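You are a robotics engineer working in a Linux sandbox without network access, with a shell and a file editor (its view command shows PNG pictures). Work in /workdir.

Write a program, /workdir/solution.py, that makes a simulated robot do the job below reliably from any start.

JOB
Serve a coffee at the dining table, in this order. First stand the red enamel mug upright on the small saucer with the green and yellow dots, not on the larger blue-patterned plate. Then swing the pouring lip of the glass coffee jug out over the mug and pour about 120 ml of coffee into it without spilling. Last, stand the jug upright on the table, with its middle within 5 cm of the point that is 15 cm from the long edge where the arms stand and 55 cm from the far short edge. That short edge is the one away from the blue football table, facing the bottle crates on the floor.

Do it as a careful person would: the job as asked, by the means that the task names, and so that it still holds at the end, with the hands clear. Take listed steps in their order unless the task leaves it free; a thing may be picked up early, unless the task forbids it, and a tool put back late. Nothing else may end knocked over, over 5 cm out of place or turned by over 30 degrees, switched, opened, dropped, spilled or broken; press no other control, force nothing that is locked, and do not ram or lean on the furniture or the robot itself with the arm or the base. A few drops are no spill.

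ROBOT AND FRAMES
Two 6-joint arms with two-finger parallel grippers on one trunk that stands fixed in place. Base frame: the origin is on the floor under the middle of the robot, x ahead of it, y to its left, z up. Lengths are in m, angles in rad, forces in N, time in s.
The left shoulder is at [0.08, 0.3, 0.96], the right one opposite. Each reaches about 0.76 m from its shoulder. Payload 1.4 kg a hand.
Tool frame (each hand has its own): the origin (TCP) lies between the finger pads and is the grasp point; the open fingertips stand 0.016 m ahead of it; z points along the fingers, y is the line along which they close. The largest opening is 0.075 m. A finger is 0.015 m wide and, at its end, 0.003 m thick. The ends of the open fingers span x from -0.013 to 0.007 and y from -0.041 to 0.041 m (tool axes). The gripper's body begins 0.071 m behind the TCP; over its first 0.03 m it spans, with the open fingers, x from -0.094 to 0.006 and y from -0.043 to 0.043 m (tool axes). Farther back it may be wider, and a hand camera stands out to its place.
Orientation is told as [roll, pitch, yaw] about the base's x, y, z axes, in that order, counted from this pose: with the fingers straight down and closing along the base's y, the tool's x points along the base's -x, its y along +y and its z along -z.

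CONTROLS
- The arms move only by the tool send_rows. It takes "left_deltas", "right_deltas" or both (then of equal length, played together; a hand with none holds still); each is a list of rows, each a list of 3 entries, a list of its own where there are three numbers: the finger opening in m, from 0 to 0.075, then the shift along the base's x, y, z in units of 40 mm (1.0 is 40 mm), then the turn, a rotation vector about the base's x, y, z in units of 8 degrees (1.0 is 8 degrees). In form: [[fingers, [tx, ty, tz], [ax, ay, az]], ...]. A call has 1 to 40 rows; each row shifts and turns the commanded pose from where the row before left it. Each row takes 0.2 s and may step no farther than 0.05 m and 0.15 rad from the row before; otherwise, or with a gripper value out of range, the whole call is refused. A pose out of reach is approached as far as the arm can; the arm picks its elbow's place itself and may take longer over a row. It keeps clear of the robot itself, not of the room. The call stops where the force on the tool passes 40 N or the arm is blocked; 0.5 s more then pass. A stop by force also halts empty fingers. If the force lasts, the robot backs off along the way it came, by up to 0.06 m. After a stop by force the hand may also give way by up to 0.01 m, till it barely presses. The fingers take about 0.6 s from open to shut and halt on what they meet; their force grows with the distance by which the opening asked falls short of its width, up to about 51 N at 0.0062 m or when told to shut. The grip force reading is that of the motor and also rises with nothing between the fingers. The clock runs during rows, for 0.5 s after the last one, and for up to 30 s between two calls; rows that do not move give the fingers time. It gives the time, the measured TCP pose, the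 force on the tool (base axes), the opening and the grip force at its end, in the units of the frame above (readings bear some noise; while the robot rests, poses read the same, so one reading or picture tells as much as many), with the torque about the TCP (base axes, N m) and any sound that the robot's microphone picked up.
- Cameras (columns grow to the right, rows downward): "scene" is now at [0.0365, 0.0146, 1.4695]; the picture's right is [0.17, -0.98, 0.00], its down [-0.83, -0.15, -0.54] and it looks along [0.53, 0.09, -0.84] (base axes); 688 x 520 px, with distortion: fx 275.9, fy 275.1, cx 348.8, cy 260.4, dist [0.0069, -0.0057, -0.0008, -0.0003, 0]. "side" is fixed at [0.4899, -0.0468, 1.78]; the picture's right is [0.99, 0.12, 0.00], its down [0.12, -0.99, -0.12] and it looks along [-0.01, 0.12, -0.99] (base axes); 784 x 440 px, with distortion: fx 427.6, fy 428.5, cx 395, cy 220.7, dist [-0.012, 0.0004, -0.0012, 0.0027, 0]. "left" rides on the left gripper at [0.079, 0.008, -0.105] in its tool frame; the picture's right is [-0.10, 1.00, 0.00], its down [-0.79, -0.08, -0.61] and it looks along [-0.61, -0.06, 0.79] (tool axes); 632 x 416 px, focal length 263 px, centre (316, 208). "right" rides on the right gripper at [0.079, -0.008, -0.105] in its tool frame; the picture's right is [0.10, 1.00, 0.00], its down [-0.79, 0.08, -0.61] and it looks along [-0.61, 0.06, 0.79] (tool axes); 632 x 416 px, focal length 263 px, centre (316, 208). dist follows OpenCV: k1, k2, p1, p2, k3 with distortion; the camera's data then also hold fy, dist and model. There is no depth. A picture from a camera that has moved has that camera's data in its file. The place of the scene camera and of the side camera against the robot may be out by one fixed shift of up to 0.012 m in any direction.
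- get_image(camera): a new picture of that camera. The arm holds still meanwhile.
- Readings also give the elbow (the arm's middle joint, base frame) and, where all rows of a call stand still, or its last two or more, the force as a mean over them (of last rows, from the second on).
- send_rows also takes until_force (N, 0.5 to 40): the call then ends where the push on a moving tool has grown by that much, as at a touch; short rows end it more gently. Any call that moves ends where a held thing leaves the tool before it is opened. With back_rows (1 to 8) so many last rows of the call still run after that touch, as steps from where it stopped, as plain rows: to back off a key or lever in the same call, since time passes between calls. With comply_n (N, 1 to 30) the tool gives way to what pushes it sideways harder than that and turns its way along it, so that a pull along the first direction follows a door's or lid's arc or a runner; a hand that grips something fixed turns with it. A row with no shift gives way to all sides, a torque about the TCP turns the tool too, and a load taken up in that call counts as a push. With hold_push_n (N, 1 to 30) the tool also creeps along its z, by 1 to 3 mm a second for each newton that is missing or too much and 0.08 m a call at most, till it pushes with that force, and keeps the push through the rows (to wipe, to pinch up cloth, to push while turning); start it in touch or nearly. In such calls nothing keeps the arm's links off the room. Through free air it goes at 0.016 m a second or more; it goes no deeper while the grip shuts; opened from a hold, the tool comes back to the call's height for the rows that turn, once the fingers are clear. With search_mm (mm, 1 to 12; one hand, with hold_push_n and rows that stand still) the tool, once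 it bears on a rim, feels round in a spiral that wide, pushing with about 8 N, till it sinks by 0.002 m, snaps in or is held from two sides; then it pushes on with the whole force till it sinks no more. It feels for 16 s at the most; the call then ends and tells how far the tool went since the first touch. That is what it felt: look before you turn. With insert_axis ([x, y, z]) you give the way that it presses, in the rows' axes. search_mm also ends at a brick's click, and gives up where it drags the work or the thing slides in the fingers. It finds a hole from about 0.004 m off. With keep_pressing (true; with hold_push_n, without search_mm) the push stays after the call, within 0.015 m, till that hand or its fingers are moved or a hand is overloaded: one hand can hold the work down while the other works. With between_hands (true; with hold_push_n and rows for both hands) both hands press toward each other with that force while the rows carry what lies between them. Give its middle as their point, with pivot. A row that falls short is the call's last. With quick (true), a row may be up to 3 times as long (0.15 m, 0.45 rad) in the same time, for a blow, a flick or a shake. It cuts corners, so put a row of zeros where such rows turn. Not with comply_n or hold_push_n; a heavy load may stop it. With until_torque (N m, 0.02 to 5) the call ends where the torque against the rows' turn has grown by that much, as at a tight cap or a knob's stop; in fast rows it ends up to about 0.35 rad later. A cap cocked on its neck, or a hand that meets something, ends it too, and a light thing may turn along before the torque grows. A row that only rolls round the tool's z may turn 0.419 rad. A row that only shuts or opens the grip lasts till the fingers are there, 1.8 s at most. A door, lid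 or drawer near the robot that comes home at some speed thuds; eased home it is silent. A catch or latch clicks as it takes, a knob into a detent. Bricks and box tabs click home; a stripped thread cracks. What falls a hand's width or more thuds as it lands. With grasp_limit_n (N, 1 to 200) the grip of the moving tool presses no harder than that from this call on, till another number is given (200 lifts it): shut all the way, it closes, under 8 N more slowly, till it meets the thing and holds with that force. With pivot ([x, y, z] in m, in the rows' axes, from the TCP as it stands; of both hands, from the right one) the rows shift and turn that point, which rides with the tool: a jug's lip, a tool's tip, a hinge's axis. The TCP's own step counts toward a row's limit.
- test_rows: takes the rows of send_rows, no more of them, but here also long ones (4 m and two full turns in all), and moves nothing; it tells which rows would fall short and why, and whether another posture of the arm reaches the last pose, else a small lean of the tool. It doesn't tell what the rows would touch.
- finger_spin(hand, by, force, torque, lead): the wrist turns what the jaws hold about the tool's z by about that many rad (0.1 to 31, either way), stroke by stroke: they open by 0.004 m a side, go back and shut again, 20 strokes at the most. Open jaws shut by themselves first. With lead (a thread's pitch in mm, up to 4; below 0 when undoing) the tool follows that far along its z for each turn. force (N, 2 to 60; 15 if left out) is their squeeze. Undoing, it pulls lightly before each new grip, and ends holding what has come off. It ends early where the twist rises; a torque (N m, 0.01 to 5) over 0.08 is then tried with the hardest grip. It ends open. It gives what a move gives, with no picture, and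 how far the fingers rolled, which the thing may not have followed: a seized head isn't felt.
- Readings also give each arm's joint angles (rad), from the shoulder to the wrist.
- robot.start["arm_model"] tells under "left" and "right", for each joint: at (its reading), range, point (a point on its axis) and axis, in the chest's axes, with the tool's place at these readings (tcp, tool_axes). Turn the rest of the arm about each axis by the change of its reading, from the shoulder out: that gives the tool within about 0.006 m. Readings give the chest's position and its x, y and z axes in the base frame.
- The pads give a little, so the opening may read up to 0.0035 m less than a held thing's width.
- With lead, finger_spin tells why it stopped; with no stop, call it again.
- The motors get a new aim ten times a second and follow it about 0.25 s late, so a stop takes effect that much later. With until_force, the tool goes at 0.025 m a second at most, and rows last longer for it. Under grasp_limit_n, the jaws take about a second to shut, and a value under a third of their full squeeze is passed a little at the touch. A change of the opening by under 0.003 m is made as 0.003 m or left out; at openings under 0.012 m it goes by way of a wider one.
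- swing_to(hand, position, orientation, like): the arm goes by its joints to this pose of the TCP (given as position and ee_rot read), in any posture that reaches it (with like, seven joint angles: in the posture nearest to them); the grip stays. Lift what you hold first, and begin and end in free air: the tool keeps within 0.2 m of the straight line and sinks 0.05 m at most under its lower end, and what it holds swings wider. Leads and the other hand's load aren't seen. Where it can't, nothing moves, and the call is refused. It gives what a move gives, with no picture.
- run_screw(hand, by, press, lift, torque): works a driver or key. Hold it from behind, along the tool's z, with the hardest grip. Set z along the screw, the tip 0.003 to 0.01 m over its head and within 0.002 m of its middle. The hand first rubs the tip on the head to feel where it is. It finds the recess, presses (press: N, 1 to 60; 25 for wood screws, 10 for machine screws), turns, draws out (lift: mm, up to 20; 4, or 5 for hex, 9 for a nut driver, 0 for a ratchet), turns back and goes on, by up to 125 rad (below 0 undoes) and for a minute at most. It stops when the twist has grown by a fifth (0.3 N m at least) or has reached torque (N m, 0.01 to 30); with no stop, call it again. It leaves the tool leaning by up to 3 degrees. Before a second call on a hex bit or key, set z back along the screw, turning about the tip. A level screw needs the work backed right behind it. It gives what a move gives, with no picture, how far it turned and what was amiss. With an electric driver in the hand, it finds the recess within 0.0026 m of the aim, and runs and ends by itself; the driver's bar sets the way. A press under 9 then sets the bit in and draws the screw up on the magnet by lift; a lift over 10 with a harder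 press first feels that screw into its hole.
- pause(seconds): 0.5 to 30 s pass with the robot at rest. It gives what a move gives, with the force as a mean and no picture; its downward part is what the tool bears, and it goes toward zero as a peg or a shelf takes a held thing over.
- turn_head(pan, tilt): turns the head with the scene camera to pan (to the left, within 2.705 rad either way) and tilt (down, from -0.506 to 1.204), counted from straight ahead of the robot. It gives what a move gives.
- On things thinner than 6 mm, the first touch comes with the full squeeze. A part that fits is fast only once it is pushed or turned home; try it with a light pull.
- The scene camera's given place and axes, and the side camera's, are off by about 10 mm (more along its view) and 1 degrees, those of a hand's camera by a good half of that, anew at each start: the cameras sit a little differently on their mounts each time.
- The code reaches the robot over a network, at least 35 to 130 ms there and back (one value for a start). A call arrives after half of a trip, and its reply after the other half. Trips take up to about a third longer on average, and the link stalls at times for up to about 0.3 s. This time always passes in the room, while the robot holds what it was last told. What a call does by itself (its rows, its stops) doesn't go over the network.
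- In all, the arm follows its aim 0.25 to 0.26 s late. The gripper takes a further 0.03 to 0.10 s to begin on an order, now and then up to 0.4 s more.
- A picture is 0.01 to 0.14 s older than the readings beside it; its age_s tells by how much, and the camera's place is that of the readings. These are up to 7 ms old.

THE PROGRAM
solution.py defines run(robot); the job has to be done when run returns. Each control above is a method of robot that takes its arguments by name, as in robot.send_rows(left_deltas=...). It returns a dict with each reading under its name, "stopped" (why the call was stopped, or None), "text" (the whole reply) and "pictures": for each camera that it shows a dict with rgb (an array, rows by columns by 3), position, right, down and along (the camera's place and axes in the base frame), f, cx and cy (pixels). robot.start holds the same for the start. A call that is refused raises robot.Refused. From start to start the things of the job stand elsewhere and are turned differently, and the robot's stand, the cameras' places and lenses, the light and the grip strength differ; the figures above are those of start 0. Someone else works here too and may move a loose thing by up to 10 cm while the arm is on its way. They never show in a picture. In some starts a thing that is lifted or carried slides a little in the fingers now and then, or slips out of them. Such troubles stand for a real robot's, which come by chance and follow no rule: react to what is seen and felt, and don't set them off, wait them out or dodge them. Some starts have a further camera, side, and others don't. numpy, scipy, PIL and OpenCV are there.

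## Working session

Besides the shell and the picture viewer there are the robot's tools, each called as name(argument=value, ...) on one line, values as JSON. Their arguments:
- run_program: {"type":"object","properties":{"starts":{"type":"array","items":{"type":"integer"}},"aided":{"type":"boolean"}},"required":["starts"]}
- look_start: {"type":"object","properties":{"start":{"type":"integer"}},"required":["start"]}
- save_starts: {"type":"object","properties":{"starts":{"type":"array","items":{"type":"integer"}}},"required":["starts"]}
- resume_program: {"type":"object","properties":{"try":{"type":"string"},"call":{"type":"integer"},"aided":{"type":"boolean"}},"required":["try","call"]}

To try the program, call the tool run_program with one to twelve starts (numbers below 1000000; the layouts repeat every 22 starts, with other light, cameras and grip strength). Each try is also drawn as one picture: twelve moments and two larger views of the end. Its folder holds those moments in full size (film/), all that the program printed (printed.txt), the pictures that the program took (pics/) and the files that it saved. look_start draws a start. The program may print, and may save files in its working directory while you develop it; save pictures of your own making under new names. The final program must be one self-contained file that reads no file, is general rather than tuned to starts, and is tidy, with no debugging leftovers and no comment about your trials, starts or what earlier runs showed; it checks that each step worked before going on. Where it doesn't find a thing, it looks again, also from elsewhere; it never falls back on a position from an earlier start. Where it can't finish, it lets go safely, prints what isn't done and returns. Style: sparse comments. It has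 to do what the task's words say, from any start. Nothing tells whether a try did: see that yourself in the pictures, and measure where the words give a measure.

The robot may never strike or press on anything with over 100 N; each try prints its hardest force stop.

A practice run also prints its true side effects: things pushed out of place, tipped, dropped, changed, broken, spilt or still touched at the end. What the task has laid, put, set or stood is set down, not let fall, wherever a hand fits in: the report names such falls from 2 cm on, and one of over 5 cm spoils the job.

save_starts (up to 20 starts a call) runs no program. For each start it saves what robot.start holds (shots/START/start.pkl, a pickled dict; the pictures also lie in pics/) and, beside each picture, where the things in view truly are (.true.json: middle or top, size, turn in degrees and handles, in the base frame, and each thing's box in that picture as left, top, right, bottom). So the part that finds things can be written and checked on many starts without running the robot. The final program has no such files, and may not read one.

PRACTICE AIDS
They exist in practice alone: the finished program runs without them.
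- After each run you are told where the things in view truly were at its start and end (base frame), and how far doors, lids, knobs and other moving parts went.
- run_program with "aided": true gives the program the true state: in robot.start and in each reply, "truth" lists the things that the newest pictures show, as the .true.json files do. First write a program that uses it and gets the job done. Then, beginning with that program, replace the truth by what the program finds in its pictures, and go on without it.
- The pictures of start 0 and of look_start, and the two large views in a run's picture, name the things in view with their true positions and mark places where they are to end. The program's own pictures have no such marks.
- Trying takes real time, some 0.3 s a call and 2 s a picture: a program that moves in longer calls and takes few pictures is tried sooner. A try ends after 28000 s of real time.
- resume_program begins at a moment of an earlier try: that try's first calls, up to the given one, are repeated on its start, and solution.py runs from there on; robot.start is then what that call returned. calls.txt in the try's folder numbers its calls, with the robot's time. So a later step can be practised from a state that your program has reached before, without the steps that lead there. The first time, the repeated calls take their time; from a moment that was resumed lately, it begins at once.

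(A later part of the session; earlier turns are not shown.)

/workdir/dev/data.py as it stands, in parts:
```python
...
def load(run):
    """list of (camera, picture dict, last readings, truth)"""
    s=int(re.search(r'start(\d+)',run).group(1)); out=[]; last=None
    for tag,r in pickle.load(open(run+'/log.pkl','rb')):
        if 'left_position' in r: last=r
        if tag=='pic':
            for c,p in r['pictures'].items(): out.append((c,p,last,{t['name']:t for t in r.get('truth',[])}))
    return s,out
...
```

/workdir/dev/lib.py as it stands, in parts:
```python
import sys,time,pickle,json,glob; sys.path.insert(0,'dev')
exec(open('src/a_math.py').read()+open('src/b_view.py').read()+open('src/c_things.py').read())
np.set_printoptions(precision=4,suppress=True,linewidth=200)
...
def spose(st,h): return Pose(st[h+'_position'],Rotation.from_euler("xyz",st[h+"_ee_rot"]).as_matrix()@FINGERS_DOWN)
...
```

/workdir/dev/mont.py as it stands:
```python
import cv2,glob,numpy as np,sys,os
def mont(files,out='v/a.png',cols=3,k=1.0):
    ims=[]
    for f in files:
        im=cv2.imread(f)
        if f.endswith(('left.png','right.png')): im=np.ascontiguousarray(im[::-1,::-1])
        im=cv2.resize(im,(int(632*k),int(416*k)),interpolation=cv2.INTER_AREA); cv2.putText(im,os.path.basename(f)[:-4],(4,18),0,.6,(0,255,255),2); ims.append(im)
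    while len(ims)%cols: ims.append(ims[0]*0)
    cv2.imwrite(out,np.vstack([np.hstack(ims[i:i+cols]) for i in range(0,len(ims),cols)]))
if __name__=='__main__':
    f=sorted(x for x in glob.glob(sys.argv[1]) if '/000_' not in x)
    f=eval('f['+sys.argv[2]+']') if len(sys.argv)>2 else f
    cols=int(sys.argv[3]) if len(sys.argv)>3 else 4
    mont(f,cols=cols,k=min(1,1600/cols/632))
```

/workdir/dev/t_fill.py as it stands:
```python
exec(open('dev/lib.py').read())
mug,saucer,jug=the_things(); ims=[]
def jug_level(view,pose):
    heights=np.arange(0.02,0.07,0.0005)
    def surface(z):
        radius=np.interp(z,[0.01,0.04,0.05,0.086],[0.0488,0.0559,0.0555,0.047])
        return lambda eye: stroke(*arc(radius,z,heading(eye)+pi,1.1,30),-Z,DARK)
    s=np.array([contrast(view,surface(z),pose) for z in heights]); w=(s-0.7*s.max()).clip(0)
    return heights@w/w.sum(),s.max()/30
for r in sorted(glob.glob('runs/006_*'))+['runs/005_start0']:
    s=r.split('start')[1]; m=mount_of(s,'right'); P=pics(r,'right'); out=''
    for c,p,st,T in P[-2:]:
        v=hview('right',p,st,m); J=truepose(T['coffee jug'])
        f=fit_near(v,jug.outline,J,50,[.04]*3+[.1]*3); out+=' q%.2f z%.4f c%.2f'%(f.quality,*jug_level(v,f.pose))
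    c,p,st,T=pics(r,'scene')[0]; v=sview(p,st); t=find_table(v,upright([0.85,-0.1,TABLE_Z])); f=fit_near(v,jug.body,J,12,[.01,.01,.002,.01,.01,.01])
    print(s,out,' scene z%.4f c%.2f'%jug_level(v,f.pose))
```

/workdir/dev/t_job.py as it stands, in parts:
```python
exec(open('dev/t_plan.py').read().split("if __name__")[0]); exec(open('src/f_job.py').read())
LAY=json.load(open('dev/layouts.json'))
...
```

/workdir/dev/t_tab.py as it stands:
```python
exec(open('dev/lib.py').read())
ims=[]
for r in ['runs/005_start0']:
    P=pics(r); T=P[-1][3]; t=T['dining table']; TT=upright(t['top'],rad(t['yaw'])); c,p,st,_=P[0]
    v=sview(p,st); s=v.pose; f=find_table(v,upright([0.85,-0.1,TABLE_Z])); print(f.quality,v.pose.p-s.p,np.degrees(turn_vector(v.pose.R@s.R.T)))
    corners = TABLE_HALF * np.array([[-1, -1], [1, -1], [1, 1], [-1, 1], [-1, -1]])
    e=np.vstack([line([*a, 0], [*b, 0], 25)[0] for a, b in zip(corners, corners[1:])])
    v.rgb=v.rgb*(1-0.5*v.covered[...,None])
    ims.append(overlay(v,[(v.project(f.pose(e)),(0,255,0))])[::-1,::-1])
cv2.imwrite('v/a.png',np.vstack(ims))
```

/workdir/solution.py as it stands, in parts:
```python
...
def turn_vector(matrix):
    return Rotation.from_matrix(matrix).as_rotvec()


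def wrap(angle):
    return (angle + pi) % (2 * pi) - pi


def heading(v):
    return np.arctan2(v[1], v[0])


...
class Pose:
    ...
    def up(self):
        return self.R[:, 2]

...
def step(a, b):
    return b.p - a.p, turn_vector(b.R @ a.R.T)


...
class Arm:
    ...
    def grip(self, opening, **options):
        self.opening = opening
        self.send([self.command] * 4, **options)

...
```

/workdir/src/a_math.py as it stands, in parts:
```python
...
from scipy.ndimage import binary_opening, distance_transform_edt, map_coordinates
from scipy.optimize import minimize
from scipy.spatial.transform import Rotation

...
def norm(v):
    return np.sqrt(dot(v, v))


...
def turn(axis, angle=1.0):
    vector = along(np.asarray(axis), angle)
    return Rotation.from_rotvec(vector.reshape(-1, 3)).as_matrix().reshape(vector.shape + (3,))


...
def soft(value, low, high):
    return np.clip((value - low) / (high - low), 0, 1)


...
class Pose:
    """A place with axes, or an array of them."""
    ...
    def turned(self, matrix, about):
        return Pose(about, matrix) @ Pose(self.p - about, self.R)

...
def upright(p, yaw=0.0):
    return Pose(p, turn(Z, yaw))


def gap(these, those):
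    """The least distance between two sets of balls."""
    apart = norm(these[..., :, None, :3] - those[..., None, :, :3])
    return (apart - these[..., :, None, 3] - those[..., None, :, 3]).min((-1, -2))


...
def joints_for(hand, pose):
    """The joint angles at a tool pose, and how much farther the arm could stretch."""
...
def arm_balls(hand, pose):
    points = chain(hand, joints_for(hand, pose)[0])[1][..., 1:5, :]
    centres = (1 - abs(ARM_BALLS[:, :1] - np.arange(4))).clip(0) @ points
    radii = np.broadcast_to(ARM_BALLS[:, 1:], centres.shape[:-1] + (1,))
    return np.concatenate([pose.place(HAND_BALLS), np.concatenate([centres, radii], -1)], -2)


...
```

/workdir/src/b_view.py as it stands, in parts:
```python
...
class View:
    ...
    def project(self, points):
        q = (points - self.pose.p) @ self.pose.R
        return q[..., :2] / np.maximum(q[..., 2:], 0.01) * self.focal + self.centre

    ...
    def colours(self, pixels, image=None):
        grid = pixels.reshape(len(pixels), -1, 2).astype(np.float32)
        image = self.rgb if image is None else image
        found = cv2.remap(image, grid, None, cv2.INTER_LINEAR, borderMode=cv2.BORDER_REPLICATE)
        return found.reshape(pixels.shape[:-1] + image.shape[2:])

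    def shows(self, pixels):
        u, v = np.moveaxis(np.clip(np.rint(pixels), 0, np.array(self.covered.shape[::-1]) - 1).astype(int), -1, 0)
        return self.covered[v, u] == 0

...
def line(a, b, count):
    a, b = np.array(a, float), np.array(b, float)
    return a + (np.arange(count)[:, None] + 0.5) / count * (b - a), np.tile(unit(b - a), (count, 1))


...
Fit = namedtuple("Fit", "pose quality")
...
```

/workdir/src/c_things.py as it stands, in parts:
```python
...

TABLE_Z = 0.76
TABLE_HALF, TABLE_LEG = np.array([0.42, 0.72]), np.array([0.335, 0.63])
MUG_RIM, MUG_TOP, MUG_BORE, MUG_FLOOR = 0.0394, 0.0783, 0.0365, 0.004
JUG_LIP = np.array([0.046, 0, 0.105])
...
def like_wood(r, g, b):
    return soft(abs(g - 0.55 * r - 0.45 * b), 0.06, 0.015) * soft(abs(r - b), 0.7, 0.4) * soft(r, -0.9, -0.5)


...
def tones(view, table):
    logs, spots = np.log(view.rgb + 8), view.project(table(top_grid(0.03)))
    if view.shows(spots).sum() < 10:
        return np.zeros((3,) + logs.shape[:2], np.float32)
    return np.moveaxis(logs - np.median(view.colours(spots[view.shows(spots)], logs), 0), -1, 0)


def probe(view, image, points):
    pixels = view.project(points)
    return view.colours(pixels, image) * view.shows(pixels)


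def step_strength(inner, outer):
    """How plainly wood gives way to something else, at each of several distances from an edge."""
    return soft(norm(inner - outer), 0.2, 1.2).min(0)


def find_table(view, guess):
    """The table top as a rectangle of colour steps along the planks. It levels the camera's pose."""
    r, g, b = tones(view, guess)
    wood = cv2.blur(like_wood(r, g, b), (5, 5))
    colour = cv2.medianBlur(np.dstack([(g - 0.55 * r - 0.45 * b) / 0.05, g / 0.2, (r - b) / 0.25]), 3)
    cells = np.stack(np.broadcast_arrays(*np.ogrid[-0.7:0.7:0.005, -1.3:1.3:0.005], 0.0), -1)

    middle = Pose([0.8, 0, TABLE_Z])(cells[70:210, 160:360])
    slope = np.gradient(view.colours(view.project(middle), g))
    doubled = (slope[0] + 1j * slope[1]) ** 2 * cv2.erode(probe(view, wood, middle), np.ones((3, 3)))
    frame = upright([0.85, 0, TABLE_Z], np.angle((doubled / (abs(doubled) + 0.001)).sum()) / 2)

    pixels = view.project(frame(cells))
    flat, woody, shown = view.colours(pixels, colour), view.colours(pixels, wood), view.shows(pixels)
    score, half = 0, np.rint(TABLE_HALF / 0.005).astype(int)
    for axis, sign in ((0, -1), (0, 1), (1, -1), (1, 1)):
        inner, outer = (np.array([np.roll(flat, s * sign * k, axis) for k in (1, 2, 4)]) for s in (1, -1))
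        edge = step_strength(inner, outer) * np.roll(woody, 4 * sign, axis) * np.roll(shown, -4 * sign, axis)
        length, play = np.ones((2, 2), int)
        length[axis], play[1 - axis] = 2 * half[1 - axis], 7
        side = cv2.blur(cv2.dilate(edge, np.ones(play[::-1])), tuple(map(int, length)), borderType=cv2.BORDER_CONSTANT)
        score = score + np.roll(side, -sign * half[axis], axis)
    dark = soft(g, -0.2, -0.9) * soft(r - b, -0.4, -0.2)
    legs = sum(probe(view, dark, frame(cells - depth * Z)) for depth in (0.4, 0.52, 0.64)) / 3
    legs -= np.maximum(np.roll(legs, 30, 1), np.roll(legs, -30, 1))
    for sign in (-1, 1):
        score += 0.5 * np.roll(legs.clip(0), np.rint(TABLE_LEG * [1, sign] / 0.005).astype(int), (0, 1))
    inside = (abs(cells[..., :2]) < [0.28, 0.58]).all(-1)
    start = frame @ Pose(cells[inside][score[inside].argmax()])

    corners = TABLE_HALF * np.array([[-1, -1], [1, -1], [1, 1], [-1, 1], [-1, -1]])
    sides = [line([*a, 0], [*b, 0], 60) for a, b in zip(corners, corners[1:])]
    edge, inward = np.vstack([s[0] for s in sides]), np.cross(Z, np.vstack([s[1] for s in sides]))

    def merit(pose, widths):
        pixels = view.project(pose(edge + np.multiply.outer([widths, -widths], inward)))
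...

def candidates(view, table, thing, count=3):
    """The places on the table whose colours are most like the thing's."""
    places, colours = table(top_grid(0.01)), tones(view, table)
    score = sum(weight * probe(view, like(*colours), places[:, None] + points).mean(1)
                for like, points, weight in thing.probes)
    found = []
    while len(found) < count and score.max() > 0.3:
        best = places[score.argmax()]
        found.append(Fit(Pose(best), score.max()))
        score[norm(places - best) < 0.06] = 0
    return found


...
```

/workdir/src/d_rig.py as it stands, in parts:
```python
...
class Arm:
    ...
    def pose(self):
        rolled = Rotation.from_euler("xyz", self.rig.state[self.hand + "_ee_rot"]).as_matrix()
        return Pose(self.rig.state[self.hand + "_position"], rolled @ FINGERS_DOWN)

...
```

View /workdir/v/a.png

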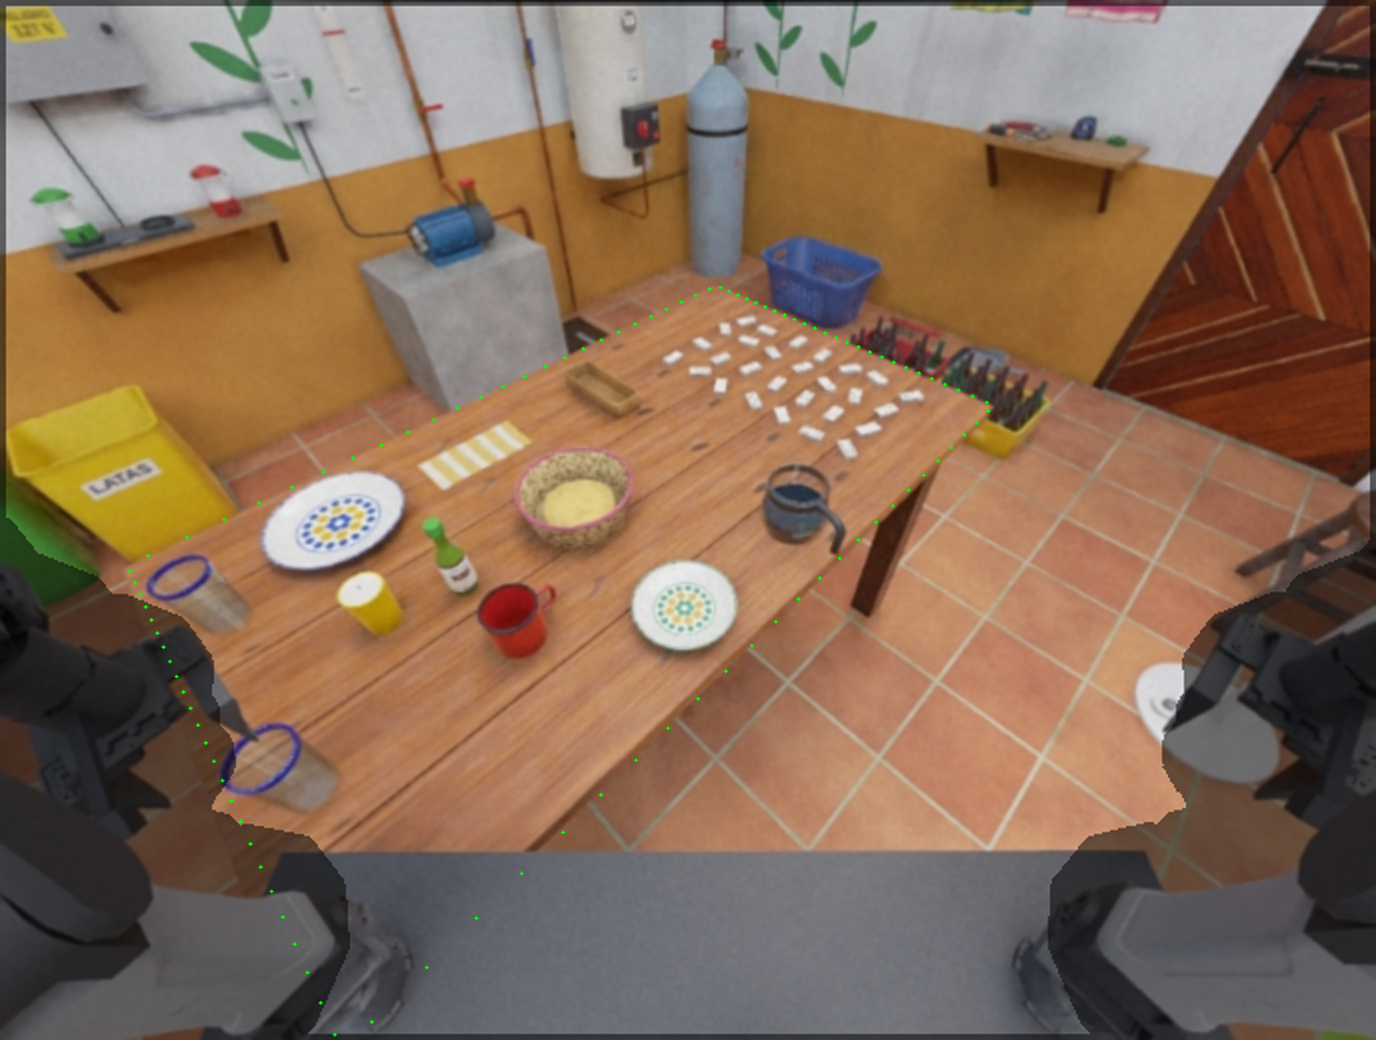

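```bash
cd /workdir && python3 - <<'E'
s=open('src/c_things.py').read()
a=s.index('def step_strength'); b=s.index('def candidates')
s=s[:a]+'''def step_strength(inner, outer):
    """How plainly wood gives way to something else, at each of several distances from an edge."""
    return soft(norm(inner - outer), 0.2, 1.2).min(0)


def rough_table(view, tone, wood, colour):
    """The top's direction from its planks; its place from its edges and its two near legs."""
    r, g, b = tone
    cells = np.stack(np.broadcast_arrays(*np.ogrid[-0.7:0.7:0.005, -1.3:1.3:0.005], 0.0), -1)
    middle = cells[70:210, 160:360] + TABLE_AHEAD
    slope = np.gradient(view.colours(view.project(middle), g))
    doubled = (slope[0] + 1j * slope[1]) ** 2 * cv2.erode(probe(view, wood, middle), np.ones((3, 3)))
    frame = upright(TABLE_AHEAD, np.angle((doubled / (abs(doubled) + 0.001)).sum()) / 2)

    pixels = view.project(frame(cells))
    flat, woody, shown = view.colours(pixels, colour), view.colours(pixels, wood), view.shows(pixels)
    score, half = 0, np.rint(TABLE_HALF / 0.005).astype(int)
    for axis, sign in ((0, -1), (0, 1), (1, -1), (1, 1)):
        inner, outer = (np.array([np.roll(flat, s * sign * k, axis) for k in (1, 2, 4)]) for s in (1, -1))
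        edge = step_strength(inner, outer) * np.roll(woody, 4 * sign, axis) * np.roll(shown, -4 * sign, axis)
        length, play = np.ones((2, 2), int)
        length[axis], play[1 - axis] = 2 * half[1 - axis], 7
        side = cv2.blur(cv2.dilate(edge, np.ones(play[::-1])), length.tolist(), borderType=cv2.BORDER_CONSTANT)
        score = score + np.roll(side, -sign * half[axis], axis)
    dark = soft(g, -0.2, -0.9) * soft(r - b, -0.4, -0.2)
    legs = sum(probe(view, dark, frame(cells - depth * Z)) for depth in (0.4, 0.52, 0.64)) / 3
    legs -= np.maximum(np.roll(legs, 30, 1), np.roll(legs, -30, 1))
    for sign in (-1, 1):
        score += 0.5 * np.roll(legs.clip(0), np.rint(TABLE_LEG * [1, sign] / 0.005).astype(int), (0, 1))
    inside = (abs(cells[..., :2]) < [0.28, 0.58]).all(-1)
    return frame @ Pose(cells[inside][score[inside].argmax()])


def find_table(view):
    """The table top as a rectangle of colour steps. It also levels the camera's pose."""
    r, g, b = tone = tones(view, Pose(TABLE_AHEAD))
    wood = cv2.blur(like_wood(r, g, b), (5, 5))
    colour = cv2.medianBlur(np.dstack([(g - 0.55 * r - 0.45 * b) / 0.05, g / 0.2, (r - b) / 0.25]), 3)
    start = rough_table(view, tone, wood, colour)
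    corners = np.r_[TABLE_HALF, 0] * [[-1, -1, 0], [1, -1, 0], [1, 1, 0], [-1, 1, 0], [-1, -1, 0]]
    edge, onward = np.hstack([line(a, b, 50) for a, b in zip(corners, corners[1:])])

    def placed(v):
        table = upright(start.p + v[..., :3] * [1, 1, 0], start.yaw + v[..., 5])
        return table, (table + v[..., :3] * Z).turned(turn(v[..., 3:] * [1, 1, 0]), view.pose.p)

    spread, dice = np.array([0.03, 0.03, 0.012, 0.012, 0.012, 0.025]), np.random.default_rng(0)
    best = spread * dice.normal(size=(40, 6))
    for blur in np.geomspace(0.012, 0.001, 16):
        tries = dice.multivariate_normal(best.mean(0), 1.6 * np.cov(best.T), 240)
        offsets = np.multiply.outer(np.outer([1, -1], blur + np.array([0.003, 0.009, 0.017])), np.cross(Z, onward))
        pixels = view.project(placed(tries)[1][:, None]((edge + offsets)[:, :, None]))
        seen = view.shows(pixels).all((0, 1)) * view.colours(pixels[0, -1], wood)
        steps = np.array([[view.colours(line_of_pixels, colour) for line_of_pixels in side] for side in pixels])
        merit = (step_strength(*steps) * seen).mean(-1)
        best = tries[np.argsort(0.003 * norm(tries / spread) ** 2 - merit)[:40]]
    table, seen = placed(best.mean(0))
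    view.pose = table @ seen.inverse @ view.pose
    return Fit(table, np.median(merit))


'''+s[b:]
s=s.replace("TABLE_Z = 0.76\n","TABLE_Z = 0.76\nTABLE_AHEAD = np.array([0.82, -0.05, TABLE_Z])\n")
open('src/c_things.py','w').write(s)
import re
for f in ('src/f_job.py','dev/t_scene.py','dev/t_plan.py','dev/t_tab.py','dev/t_fill.py'):
    s=open(f).read(); s=re.sub(r'find_table\((v|view), ?upright\(\[0.85, ?-0.1, ?TABLE_Z\]\)\)',r'find_table(\1)',s); open(f,'w').write(s)
s=open('src/a_math.py').read().replace("from scipy.optimize import minimize\n","")
open('src/a_math.py','w').write(s)
E
python3 dev/t_scene.py 1
```

```text
10 0.7s q0.44 yaw -0.7  | 1.00/0.54 q0.71 rel  -0  -9 abs 15 y  -1 | 0.83/0.61 q0.48 rel  -8 -11 abs 13 | 0.66/0.33 q0.75 rel  -5 -11 abs 14 y   1
11 0.7s q0.37 yaw -0.1  | 1.00/0.48 q0.76 rel   1 -16 abs  8 y   0 | 0.96/0.61 q0.62 rel  -3 -13 abs  5 | 0.66/0.58 q0.81 rel   4 -16 abs  9 y   1
13 0.7s q0.43 yaw  0.4  | 1.00/0.41 q0.72 rel  10   3 abs  7 y  -1 | 1.04/0.61 q0.63 rel   8   0 abs  9 | 0.73      q0.79 rel   8   0 abs  7 y   0
17 0.7s q0.44 yaw  1.0  | 1.00/0.55 q0.76 rel   1   4 abs 16 y  -3 | 1.03/0.62 q0.71 rel  -2   7 abs 17 | 0.70/0.44 q0.71 rel   3   6 abs 24 y   2
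19 0.7s q0.39 yaw  0.1  | 1.00/0.48 q0.76 rel   3   2 abs 10 y  -2 | 0.91/0.61 q0.68 rel  -2   8 abs 14 | 0.61/0.42 q0.83 rel   3   3 abs 11 y   0
 2 0.6s q0.44 yaw -0.8  | 1.00/0.59 q0.70 rel  -0   2 abs 12 y   3 | 0.99/0.63 q0.55 rel  -5  -0 abs  2 | 0.60/0.41 q0.83 rel  -4   1 abs  1 y  -1
20 0.7s q0.43 yaw -0.4  | 0.99/0.51 q0.73 rel   5  -1 abs 30 y   1 | 1.05/0.65 q0.54 rel  -1   1 abs 23 | 0.62/0.44 q0.77 rel   1   0 abs 23 y  -2
 3 0.7s q0.42 yaw -0.7  | 1.00/0.56 q0.74 rel  -3  -5 abs 14 y   1 | 1.12/0.62 q0.62 rel  -6  -8 abs 10 | 0.72/0.39 q0.75 rel  -4  -9 abs  9 y  -2
 4 0.7s q0.50 yaw  0.0  | 0.99/0.45 q0.76 rel   1  -5 abs 14 y   2 | 1.02/0.63 q0.52 rel  -1  -4 abs 14 | 0.69/0.44 q0.79 rel   3  -5 abs 15 y   1
 5 0.7s q0.42 yaw  0.7  | 1.00/0.37 q0.72 rel  17  -3 abs  8 y   1 | 1.00/0.63 q0.60 rel  11  -3 abs  9 | 0.74/0.39 q0.81 rel  18  -5 abs  7 y  -1
 6 0.7s q0.45 yaw -0.1  | 1.00/0.53 q0.70 rel   6   2 abs 14 y   2 | 0.86/0.61 q0.54 rel  -6  -3 abs  1 | 0.65/0.35 q0.78 rel  -3  -2 abs  4 y   1
 9 0.6s q0.49 yaw -0.2  | 1.00/0.43 q0.74 rel  -0   1 abs 24 y  -0 | 0.98/0.62 q0.49 rel  -2   1 abs 21 | 0.72/0.43 q0.80 rel  -2  -0 abs 20 y  -1
 0 0.7s q0.43 yaw  0.3  | 1.00/0.42 q0.69 rel   3   2 abs 12 y  -0 | 0.94/0.61 q0.62 rel  -3   7 abs  7 | 0.72/0.63 q0.81 rel  -0   2 abs 13 y  -1
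```

```bash
cd /workdir && cat > dev/hook.py <<'E'

import pickle as _pk, time as _time, traceback as _tb
np.set_printoptions(precision=3,suppress=True,linewidth=200)
class Spy:
    def __init__(s,robot):
        s._r=robot; s.start=robot.start; s.Refused=robot.Refused; s.log=[('start',dict(robot.start))]; s.T={}; s.t=0; s._note(robot.start)
    def _note(s,r):
        s.t=r.get('time',s.t)
        for t in r.get('truth',[]) or []: s.T[t['name']]=t
    def __getattr__(s,n):
        f=getattr(s._r,n)
        def g(**k):
            r=f(**k); d=dict(r); d['args']=k; s.log.append(('pic' if n=='get_image' else n,d)); s._note(r)
            odd=[(key,r[key]) for key in r if ('reach' in key or 'sound' in key or key=='stopped') and r[key]]
            if odd: _p('!!',odd)
            return r
        return g
_S=None
def _p(*a): print('[%d %.0fs]'%(len(_S.log)-1,_S.t),*a)
def _D(x): return int(round(np.degrees(x)))
def _PS(p): return '(%.3f %.3f %.3f y%d t%d)'%(*p.p,_D(p.yaw),_D(p.tilt))
def _mm(v): return np.round(np.asarray(v)*1000).astype(int)
def _wrap(cls,name,after=None,before=None):
    f=getattr(cls,name) if cls else globals()[name]
    def g(*a,**k):
        if before: before(*a,**k)
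        r=f(*a,**k)
        if after: after(r,*a,**k)
        return r
    setattr(cls,name,g) if cls else globals().__setitem__(name,g)
_Q=[0]
_wrap(None,'fit_near',lambda r,*a,**k:_Q.__setitem__(0,r.quality))
_wrap(None,'fit_mount',lambda r,h,p:_p('mount',h,'q%.2f'%r.quality))
_wrap(None,'find_table',lambda r,v:_p('table',_PS(r.pose),'q%.2f'%r.quality))
_wrap(Job,'survey',lambda r,j:_p('survey',*[t.name+_PS(t.pose) for t in j.things],'goal',j.table(JUG_GOAL)[:2],'onset %.1f'%np.degrees(j.onset)))
_see=Job.see
def _see2(j,v,t,g,w,*a,**k):
    try: r=_see(j,v,t,g,w,*a,**k)
    except Trouble: _p('  see FAIL',t.name,'q%.2f'%_Q[0]); raise
    _p('  see',t.name,'q%.2f'%_Q[0],_mm(r.p-g.p),'y%d'%_D(wrap(r.yaw-g.yaw)),'t%.1f'%np.degrees(r.tilt)); return r
Job.see=_see2
_wrap(Job,'take',lambda r,j,a,t,g,*x:_p('took',t.name,a.hand,'w',a.width,'off',_mm(r[1].p-g.p),np.round(np.degrees(turn_vector(r[1].R@g.R.T)))))
_wrap(Job,'shift',None,lambda j,t,s,*x:_p('shift',t.name,s.arm.hand,'cost %.1f'%s.cost,'dip',_D(np.arcsin(-s.grip.up[2])),'head',_D(heading((t.pose@s.grip).up)),'->',_PS(s.route[-1]),s.whole))
_wrap(Job,'carry',lambda r,j,a,*x,**k:_p('carried',a.hand,'w',a.width,'err',_mm(a.pose.p-a.aim.p),np.round(np.degrees(step(a.aim,a.pose)[1])),'gap',_mm(norm(a.pose.p-a.command.p)),'F',j.rig.state[a.hand+'_contact_force']))
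_wrap(Job,'in_hand',lambda r,j,a,h:_p('in hand w',a.width,_mm(r.p-h.p),np.round(np.degrees(turn_vector(r.R@h.R.T)))))
_wrap(None,'plan_pour',lambda r,*a:_p('plan',r.arm.hand,'cost %.1f'%r.cost,'az',_D(r.azimuth),'dip',_D(np.arcsin(-r.grip.up[2]))))
_wrap(None,'coffee_in_mug',lambda r,*a:_p('  ml %.1f'%r))
_wrap(Job,'dose',None,lambda j,a,*x:_p('dose',np.round(x[-1]),'onset %.1f'%np.degrees(j.onset),'w',a.width,'gap',_mm(norm(a.pose.p-a.command.p))))
_run=run
def run(robot):
    global _S
    _S=Spy(robot); t0=_time.process_time()
    try: _run(_S)
    except Exception: _tb.print_exc(file=__import__('sys').stdout)
    finally: _pk.dump(_S.log,open('log.pkl','wb')); _p('END cpu %.0f'%(_time.process_time()-t0))
E
cat > mk <<'E'
cd /workdir; cat src/[a-f]_*.py $@ > solution.py
E
./mk dev/hook.py; python3 -c "import ast;ast.parse(open('/workdir/solution.py').read())"; wc -l src/*.py
```

```text
  217 src/a_math.py
  214 src/b_view.py
  237 src/c_things.py
  139 src/d_rig.py
  211 src/e_plan.py
  328 src/f_job.py
 1346 total
```

run_program(starts=[19])

```text
start 19: the program ran to its end; ended at 141 s after 84 calls; force stops 0; side effects: none; picture: runs/023_start19/film.png
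truly, at the start (base frame, m): enamel mug middle [0.585, 0.147, 0.799], turned -97.0 degrees; painted saucer middle [0.459, -0.161, 0.772], turned -123.0 degrees; coffee jug middle [0.57, -0.466, 0.812], turned -3.0 degrees; dining table top [0.8, -0.35, 0.76], turned 0.0 degrees; blue-rimmed glass middle [0.625, 0.27, 0.818], turned 10.0 degrees; palm basket middle [0.8, -0.195, 0.796], turned 0.0 degrees; tostada middle [0.8, -0.195, 0.783], turned -180.0 degrees
truly, at the end (base frame, m): enamel mug middle [0.434, -0.162, 0.807], turned -174.0 degrees; painted saucer middle [0.459, -0.161, 0.772], turned -123.0 degrees; coffee jug middle [0.513, -0.537, 0.812], turned -31.0 degrees; dining table top [0.8, -0.35, 0.76], turned 0.0 degrees
1 t1.8
[33 44s]   see saucer q0.72 [0 0 0] y0 t1.9
[34 45s] !! [('left hand out of reach, approached as far as the arm can', "row 2 (row 2: the arm can't take that pose from this posture; short by 0.008 m and 0.0 rad)")]
[35 46s] !! [('left hand out of reach, approached as far as the arm can', "row 2 (row 2: the arm can't take that pose from this posture; short by 0.008 m and 0.017 rad)")]
[36 47s] !! [('left hand out of reach, approached as far as the arm can', "row 1 (row 1: the arm can't take that pose from this posture; short by 0.007 m and 0.017 rad)")]
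[37 47s]   see mug q0.64 [-1  1  3] y0 t1.7
[37 47s]   see saucer q0.76 [0 0 0] y0 t1.8
[44 62s] survey mug(0.455 -0.153 0.768 y-174 t0) saucer(0.452 -0.151 0.760 y0 t0) jug(0.572 -0.433 0.760 y87 t0) goal [ 0.519 -0.52 ] onset 61.8
[44 62s] plan right cost 0.8 az 54 dip 14
[46 69s]   see jug q0.68 [  2 -11  -6] y0 t2.9
[49 73s]   see jug q0.53 [0 0 1] y0 t2.9
[52 75s]   see jug q0.51 [0 1 1] y0 t2.4
[56 79s]   see jug q0.50 [0 0 0] y0 t2.4
[58 80s]   see jug q0.46 [ 0 -1  2] y1 t1.7
[58 80s] took jug right w 0.016 off [ 2 -1  0] [ 0. -1. -1.]
[59 88s] carried right w 0.0158 err [ 1 -1  7] [ 1. -1.  0.] gap 38 F [-1.8, -3.2, -7.1]
[61 94s] in hand w 0.0158 [-3  1  0] [-0. -2. -0.]
[62 94s]   see mug q0.68 [-22  -2  -6] y4 t5.4
[62 94s]   see jug q0.46 [-6  3 -7] y0 t28.4
[62 94s]   ml 0.0
[64 99s]   see mug q0.65 [0 0 0] y0 t5.4
[64 99s]   see jug q0.40 [-9 12  5] y-3 t55.3
[64 99s]   ml 0.0
[66 100s]   see mug q0.64 [0 0 0] y0 t5.5
[66 100s]   see jug q0.39 [3 4 1] y4 t54.1
[66 100s]   ml 0.0
[68 101s]   see mug q0.66 [0 0 0] y0 t5.5
[68 101s]   see jug q0.40 [-1 -1  1] y4 t55.8
[68 101s]   ml 0.0
[68 101s] dose 75 onset 61.8 w 0.0158 gap 26
[70 106s]   see mug q0.65 [0 0 0] y0 t5.4
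[70 106s]   see jug q0.40 [ 4 -2  4] y-2 t55.5
[70 106s]   ml 97.5
[72 108s]   see mug q0.65 [0 0 0] y0 t5.5
[72 108s]   see jug q0.47 [-7 -8  5] y3 t67.4
[72 108s]   ml 97.5
[74 110s]   see mug q0.62 [0 0 0] y0 t5.5
[74 110s]   see jug q0.47 [ 2 -3  4] y-1 t70.1
[74 110s]   ml 98.1
[74 110s] dose 22.0 onset 68.0 w 0.0158 gap 22
[76 113s]   see mug q0.61 [0 0 0] y0 t5.4
[76 113s]   see jug q0.48 [3 4 3] y-3 t70.4
[76 113s]   ml 119.0
[77 113s] in hand w 0.0158 [0 0 0] [0. 0. 0.]
[80 132s] carried right w 0.0158 err [0 0 2] [0. 0. 0.] gap 2 F [-1.1, 0.7, 2.5]
[84 140s] survey mug(0.452 -0.152 0.768 y-174 t0) saucer(0.452 -0.151 0.760 y0 t0) jug(0.525 -0.505 0.760 y60 t0) goal [ 0.519 -0.52 ] onset 69.8
[84 140s] END cpu 10
```

View /workdir/runs/023_start19/film.png

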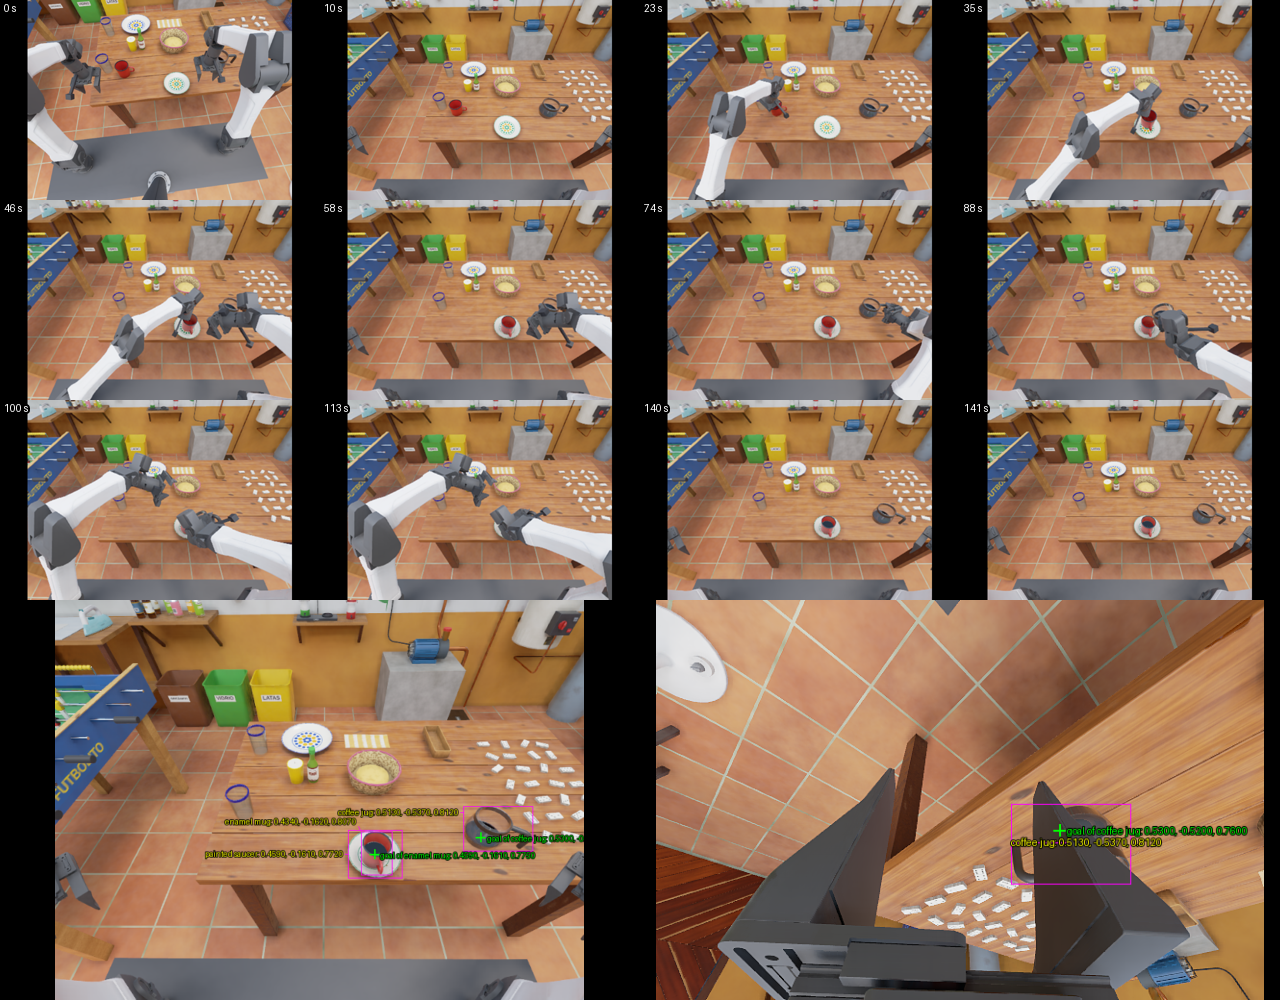

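```bash
cd /workdir && head -32 runs/023_start19/printed.txt | cut -c1-220; python3 dev/mont.py 'runs/023_start19/pics/*_[lr]*.png' -16: 4
```

```text
[4 4s] mount left q0.92
[8 9s] mount right q0.85
[10 10s] table (0.788 -0.349 0.760 y0 t0) q0.38
[11 10s] survey mug(0.582 0.169 0.760 y-99 t0) saucer(0.453 -0.151 0.760 y0 t0) jug(0.569 -0.430 0.760 y87 t0) goal [ 0.519 -0.52 ] onset 61.8
[11 10s] shift mug left cost 0.4 dip 58 head 51 -> (0.453 -0.151 0.768 y-174 t0) True
[13 17s]   see mug q0.77 [ 5 -1 -3] y3 t0.7
[17 21s]   see mug q0.72 [2 1 0] y1 t0.6
[20 24s]   see mug q0.66 [ 0 -1  0] y1 t0.6
[23 26s]   see mug q0.49 [ 0 -1  0] y0 t0.6
[25 28s]   see mug q0.50 [-2 -1  1] y4 t0.6
[25 28s] took mug left w 0.0052 off [-3  4 -1] [-1. -0. -4.]
[26 36s] carried left w 0.0052 err [3 1 9] [-1. -1.  0.] gap 6 F [-1.1, 1.3, 0.1]
[28 40s]   see mug q0.63 [ 0 -4 -2] y-5 t4.3
[28 40s]   see saucer q0.67 [  4 -15   5] y-2 t1.9
[29 41s] !! [('left hand out of reach, approached as far as the arm can', "row 2 (row 2: the arm can't take that pose from this posture; short by 0.006 m and 0.017 rad)")]
[30 42s] !! [('left hand out of reach, approached as far as the arm can', "row 3 (row 3: the arm can't take that pose from this posture; short by 0.009 m and 0.017 rad)")]
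[31 43s] !! [('left hand out of reach, approached as far as the arm can', "row 1 (row 1: the arm can't take that pose from this posture; short by 0.008 m and 0.0 rad)")]
[32 44s] !! [('left hand out of reach, approached as far as the arm can', "row 1 (row 1: the arm can't take that pose from this posture; short by 0.008 m and 0.0 rad)")]
[33 44s]   see mug q0.68 [-2  5  6] y-1 t1.8
[33 44s]   see saucer q0.72 [0 0 0] y0 t1.9
[34 45s] !! [('left hand out of reach, approached as far as the arm can', "row 2 (row 2: the arm can't take that pose from this posture; short by 0.008 m and 0.0 rad)")]
[35 46s] !! [('left hand out of reach, approached as far as the arm can', "row 2 (row 2: the arm can't take that pose from this posture; short by 0.008 m and 0.017 rad)")]
[36 47s] !! [('left hand out of reach, approached as far as the arm can', "row 1 (row 1: the arm can't take that pose from this posture; short by 0.007 m and 0.017 rad)")]
[37 47s]   see mug q0.64 [-1  1  3] y0 t1.7
[37 47s]   see saucer q0.76 [0 0 0] y0 t1.8
[44 62s] survey mug(0.455 -0.153 0.768 y-174 t0) saucer(0.452 -0.151 0.760 y0 t0) jug(0.572 -0.433 0.760 y87 t0) goal [ 0.519 -0.52 ] onset 61.8
[44 62s] plan right cost 0.8 az 54 dip 14
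[46 69s]   see jug q0.68 [  2 -11  -6] y0 t2.9
[49 73s]   see jug q0.53 [0 0 1] y0 t2.9
[52 75s]   see jug q0.51 [0 1 1] y0 t2.4
[56 79s]   see jug q0.50 [0 0 0] y0 t2.4
[58 80s]   see jug q0.46 [ 0 -1  2] y1 t1.7
```

View /workdir/v/a.png

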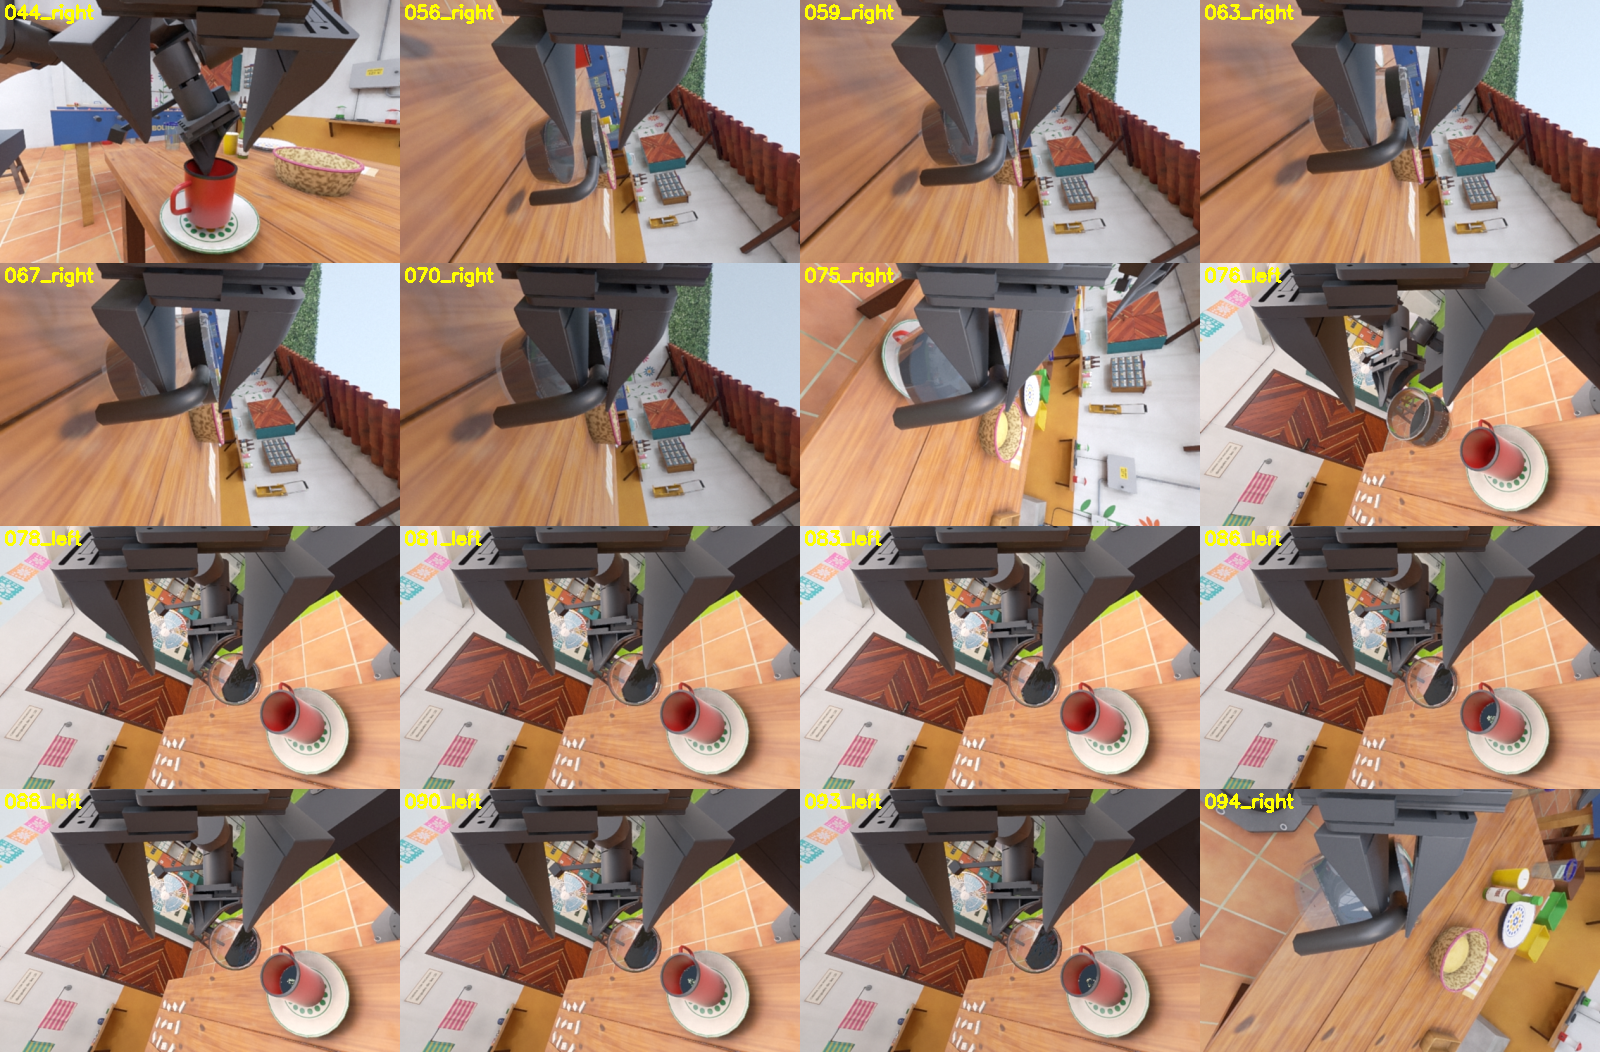

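```bash
cd /workdir && cat >> dev/lib.py <<'E'
def calls(run):
    st={};out=[]
    for n,d in pickle.load(open(run+'/log.pkl','rb')):
        if n!='pic': st={k:v for k,v in st.items() if 'reach' not in k}; st.update(d)
        out.append((n,dict(st),d))
    return out
E
sed -i "s/print('\[%d %.0fs\]'%(len(_S.log)-1,_S.t)/print('[%d %.0fs]'%(len(_S.log)-1,_S.t)/" dev/hook.py
python3 - <<'E'
exec(open('dev/lib.py').read())
C=calls('runs/023_start19')
print(len(C)); print(open('runs/023_start19/calls.txt').read()[:600])
for i,(n,st,d) in enumerate(C[30:46],30):
    if n=='pic': print(i,'pic'); continue
    P=spose(st,'left'); q,sp=joints_for('left',P)
    print(i,P.p,st['left_joint angles'],q,round(sp,3),'gap',round(gap(arm_balls('left',P),arm_balls('right',spose(st,'right'))),3),[d[k][-40:] for k in d if 'reach' in k])
E
```

```text
85
1 1.2 s send_rows
2 1.3 s get_image
3 4.1 s send_rows
4 4.2 s get_image
5 5.7 s send_rows
6 5.8 s get_image
7 8.6 s send_rows
8 8.7 s get_image
9 10.2 s turn_head
10 10.3 s get_image
11 11.1 s get_image
12 16.8 s send_rows
13 16.8 s get_image
14 19.1 s send_rows
15 20.1 s send_rows
16 21.1 s send_rows
17 21.2 s get_image
18 22.8 s send_rows
19 23.8 s send_rows
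20 23.9 s get_image
21 25.2 s send_rows
22 26.1 s send_rows
23 26.2 s get_image
24 28.3 s send_rows
25 28.4 s get_image
26 35.5 s send_rows
27 39.8 s send_rows
28 39.8 s get_image
29 41.0 s send_rows
30 42.3 s send_rows
31 43.1 s send_ro
30 [ 0.4671 -0.1208  0.8571] [0.845, 1.23, 0.0, 0.415, 1.051, 1.834, 0.435] [0.8452 1.2283 0.4169 1.0492 1.8335 0.4343] 0.002 gap 0.067 ['posture; short by 0.009 m and 0.017 rad)']
31 [ 0.4678 -0.1221  0.8601] [0.845, 1.239, 0.0, 0.386, 1.065, 1.834, 0.44] [0.8458 1.2455 0.3718 1.0726 1.8353 0.4416] 0.001 gap 0.066 ['s posture; short by 0.008 m and 0.0 rad)']
32 [ 0.4678 -0.1238  0.8622] [0.846, 1.243, 0.0, 0.372, 1.07, 1.834, 0.443] [0.8472 1.2395 0.3773 1.0657 1.8339 0.4428] 0.001 gap 0.066 ['s posture; short by 0.008 m and 0.0 rad)']
33 pic
34 [ 0.4699 -0.1262  0.8606] [0.846, 1.257, 0.0, 0.351, 1.065, 1.834, 0.442] [0.8472 1.2577 0.3498 1.0658 1.8337 0.4424] 0.001 gap 0.065 ['s posture; short by 0.008 m and 0.0 rad)']
35 [ 0.4699 -0.1269  0.8551] [0.848, 1.264, 0.0, 0.36, 1.052, 1.834, 0.442] [0.8483 1.2532 0.3807 1.0409 1.8347 0.442 ] 0.001 gap 0.064 ['posture; short by 0.008 m and 0.017 rad)']
36 [ 0.4691 -0.1259  0.8478] [0.848, 1.292, 0.0, 0.33, 1.07, 1.834, 0.442] [0.8482 1.3146 0.2811 1.0964 1.835  0.4434] 0.0 gap 0.064 ['posture; short by 0.007 m and 0.017 rad)']
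37 pic
38 [ 0.4697 -0.1277  0.8323] [0.848, 1.29, 0.0, 0.393, 1.011, 1.833, 0.443] [0.8489 1.2831 0.4068 1.0024 1.8331 0.444 ] 0.002 gap 0.066 []
39 [ 0.4683 -0.1262  0.8328] [0.85, 1.297, 0.0, 0.375, 1.03, 1.836, 0.443] [0.8501 1.2929 0.3828 1.0265 1.837  0.4439] 0.001 gap 0.065 []
40 [ 0.4682 -0.1262  0.8324] [0.85, 1.3, 0.0, 0.37, 1.033, 1.838, 0.443] [0.8504 1.2907 0.389  1.0225 1.8372 0.4424] 0.001 gap 0.065 []
41 [ 0.4281 -0.1146  0.8911] [0.894, 1.037, 0.0, 0.646, 1.063, 1.855, 0.48] [0.8938 1.0379 0.6423 1.0654 1.8554 0.4805] 0.01 gap 0.056 []
42 [0.2104 0.4721 0.9642] [-0.846, -0.087, 0.0, 1.958, 1.173, 1.58, 0.005] [-0.8467 -0.0868  1.9585  1.1719  1.5803  0.0053] 0.179 gap 0.457 []
43 [0.21   0.4718 0.9642] [-0.846, -0.087, 0.0, 1.958, 1.173, 1.58, 0.003] [-0.8471 -0.0868  1.9587  1.1737  1.5803  0.0049] 0.179 gap 0.453 []
44 pic
45 [0.2099 0.4718 0.9642] [-0.848, -0.087, 0.0, 1.96, 1.175, 1.58, 0.003] [-0.8474 -0.0871  1.9589  1.1738  1.5802  0.0046] 0.179 gap 0.549 []
```

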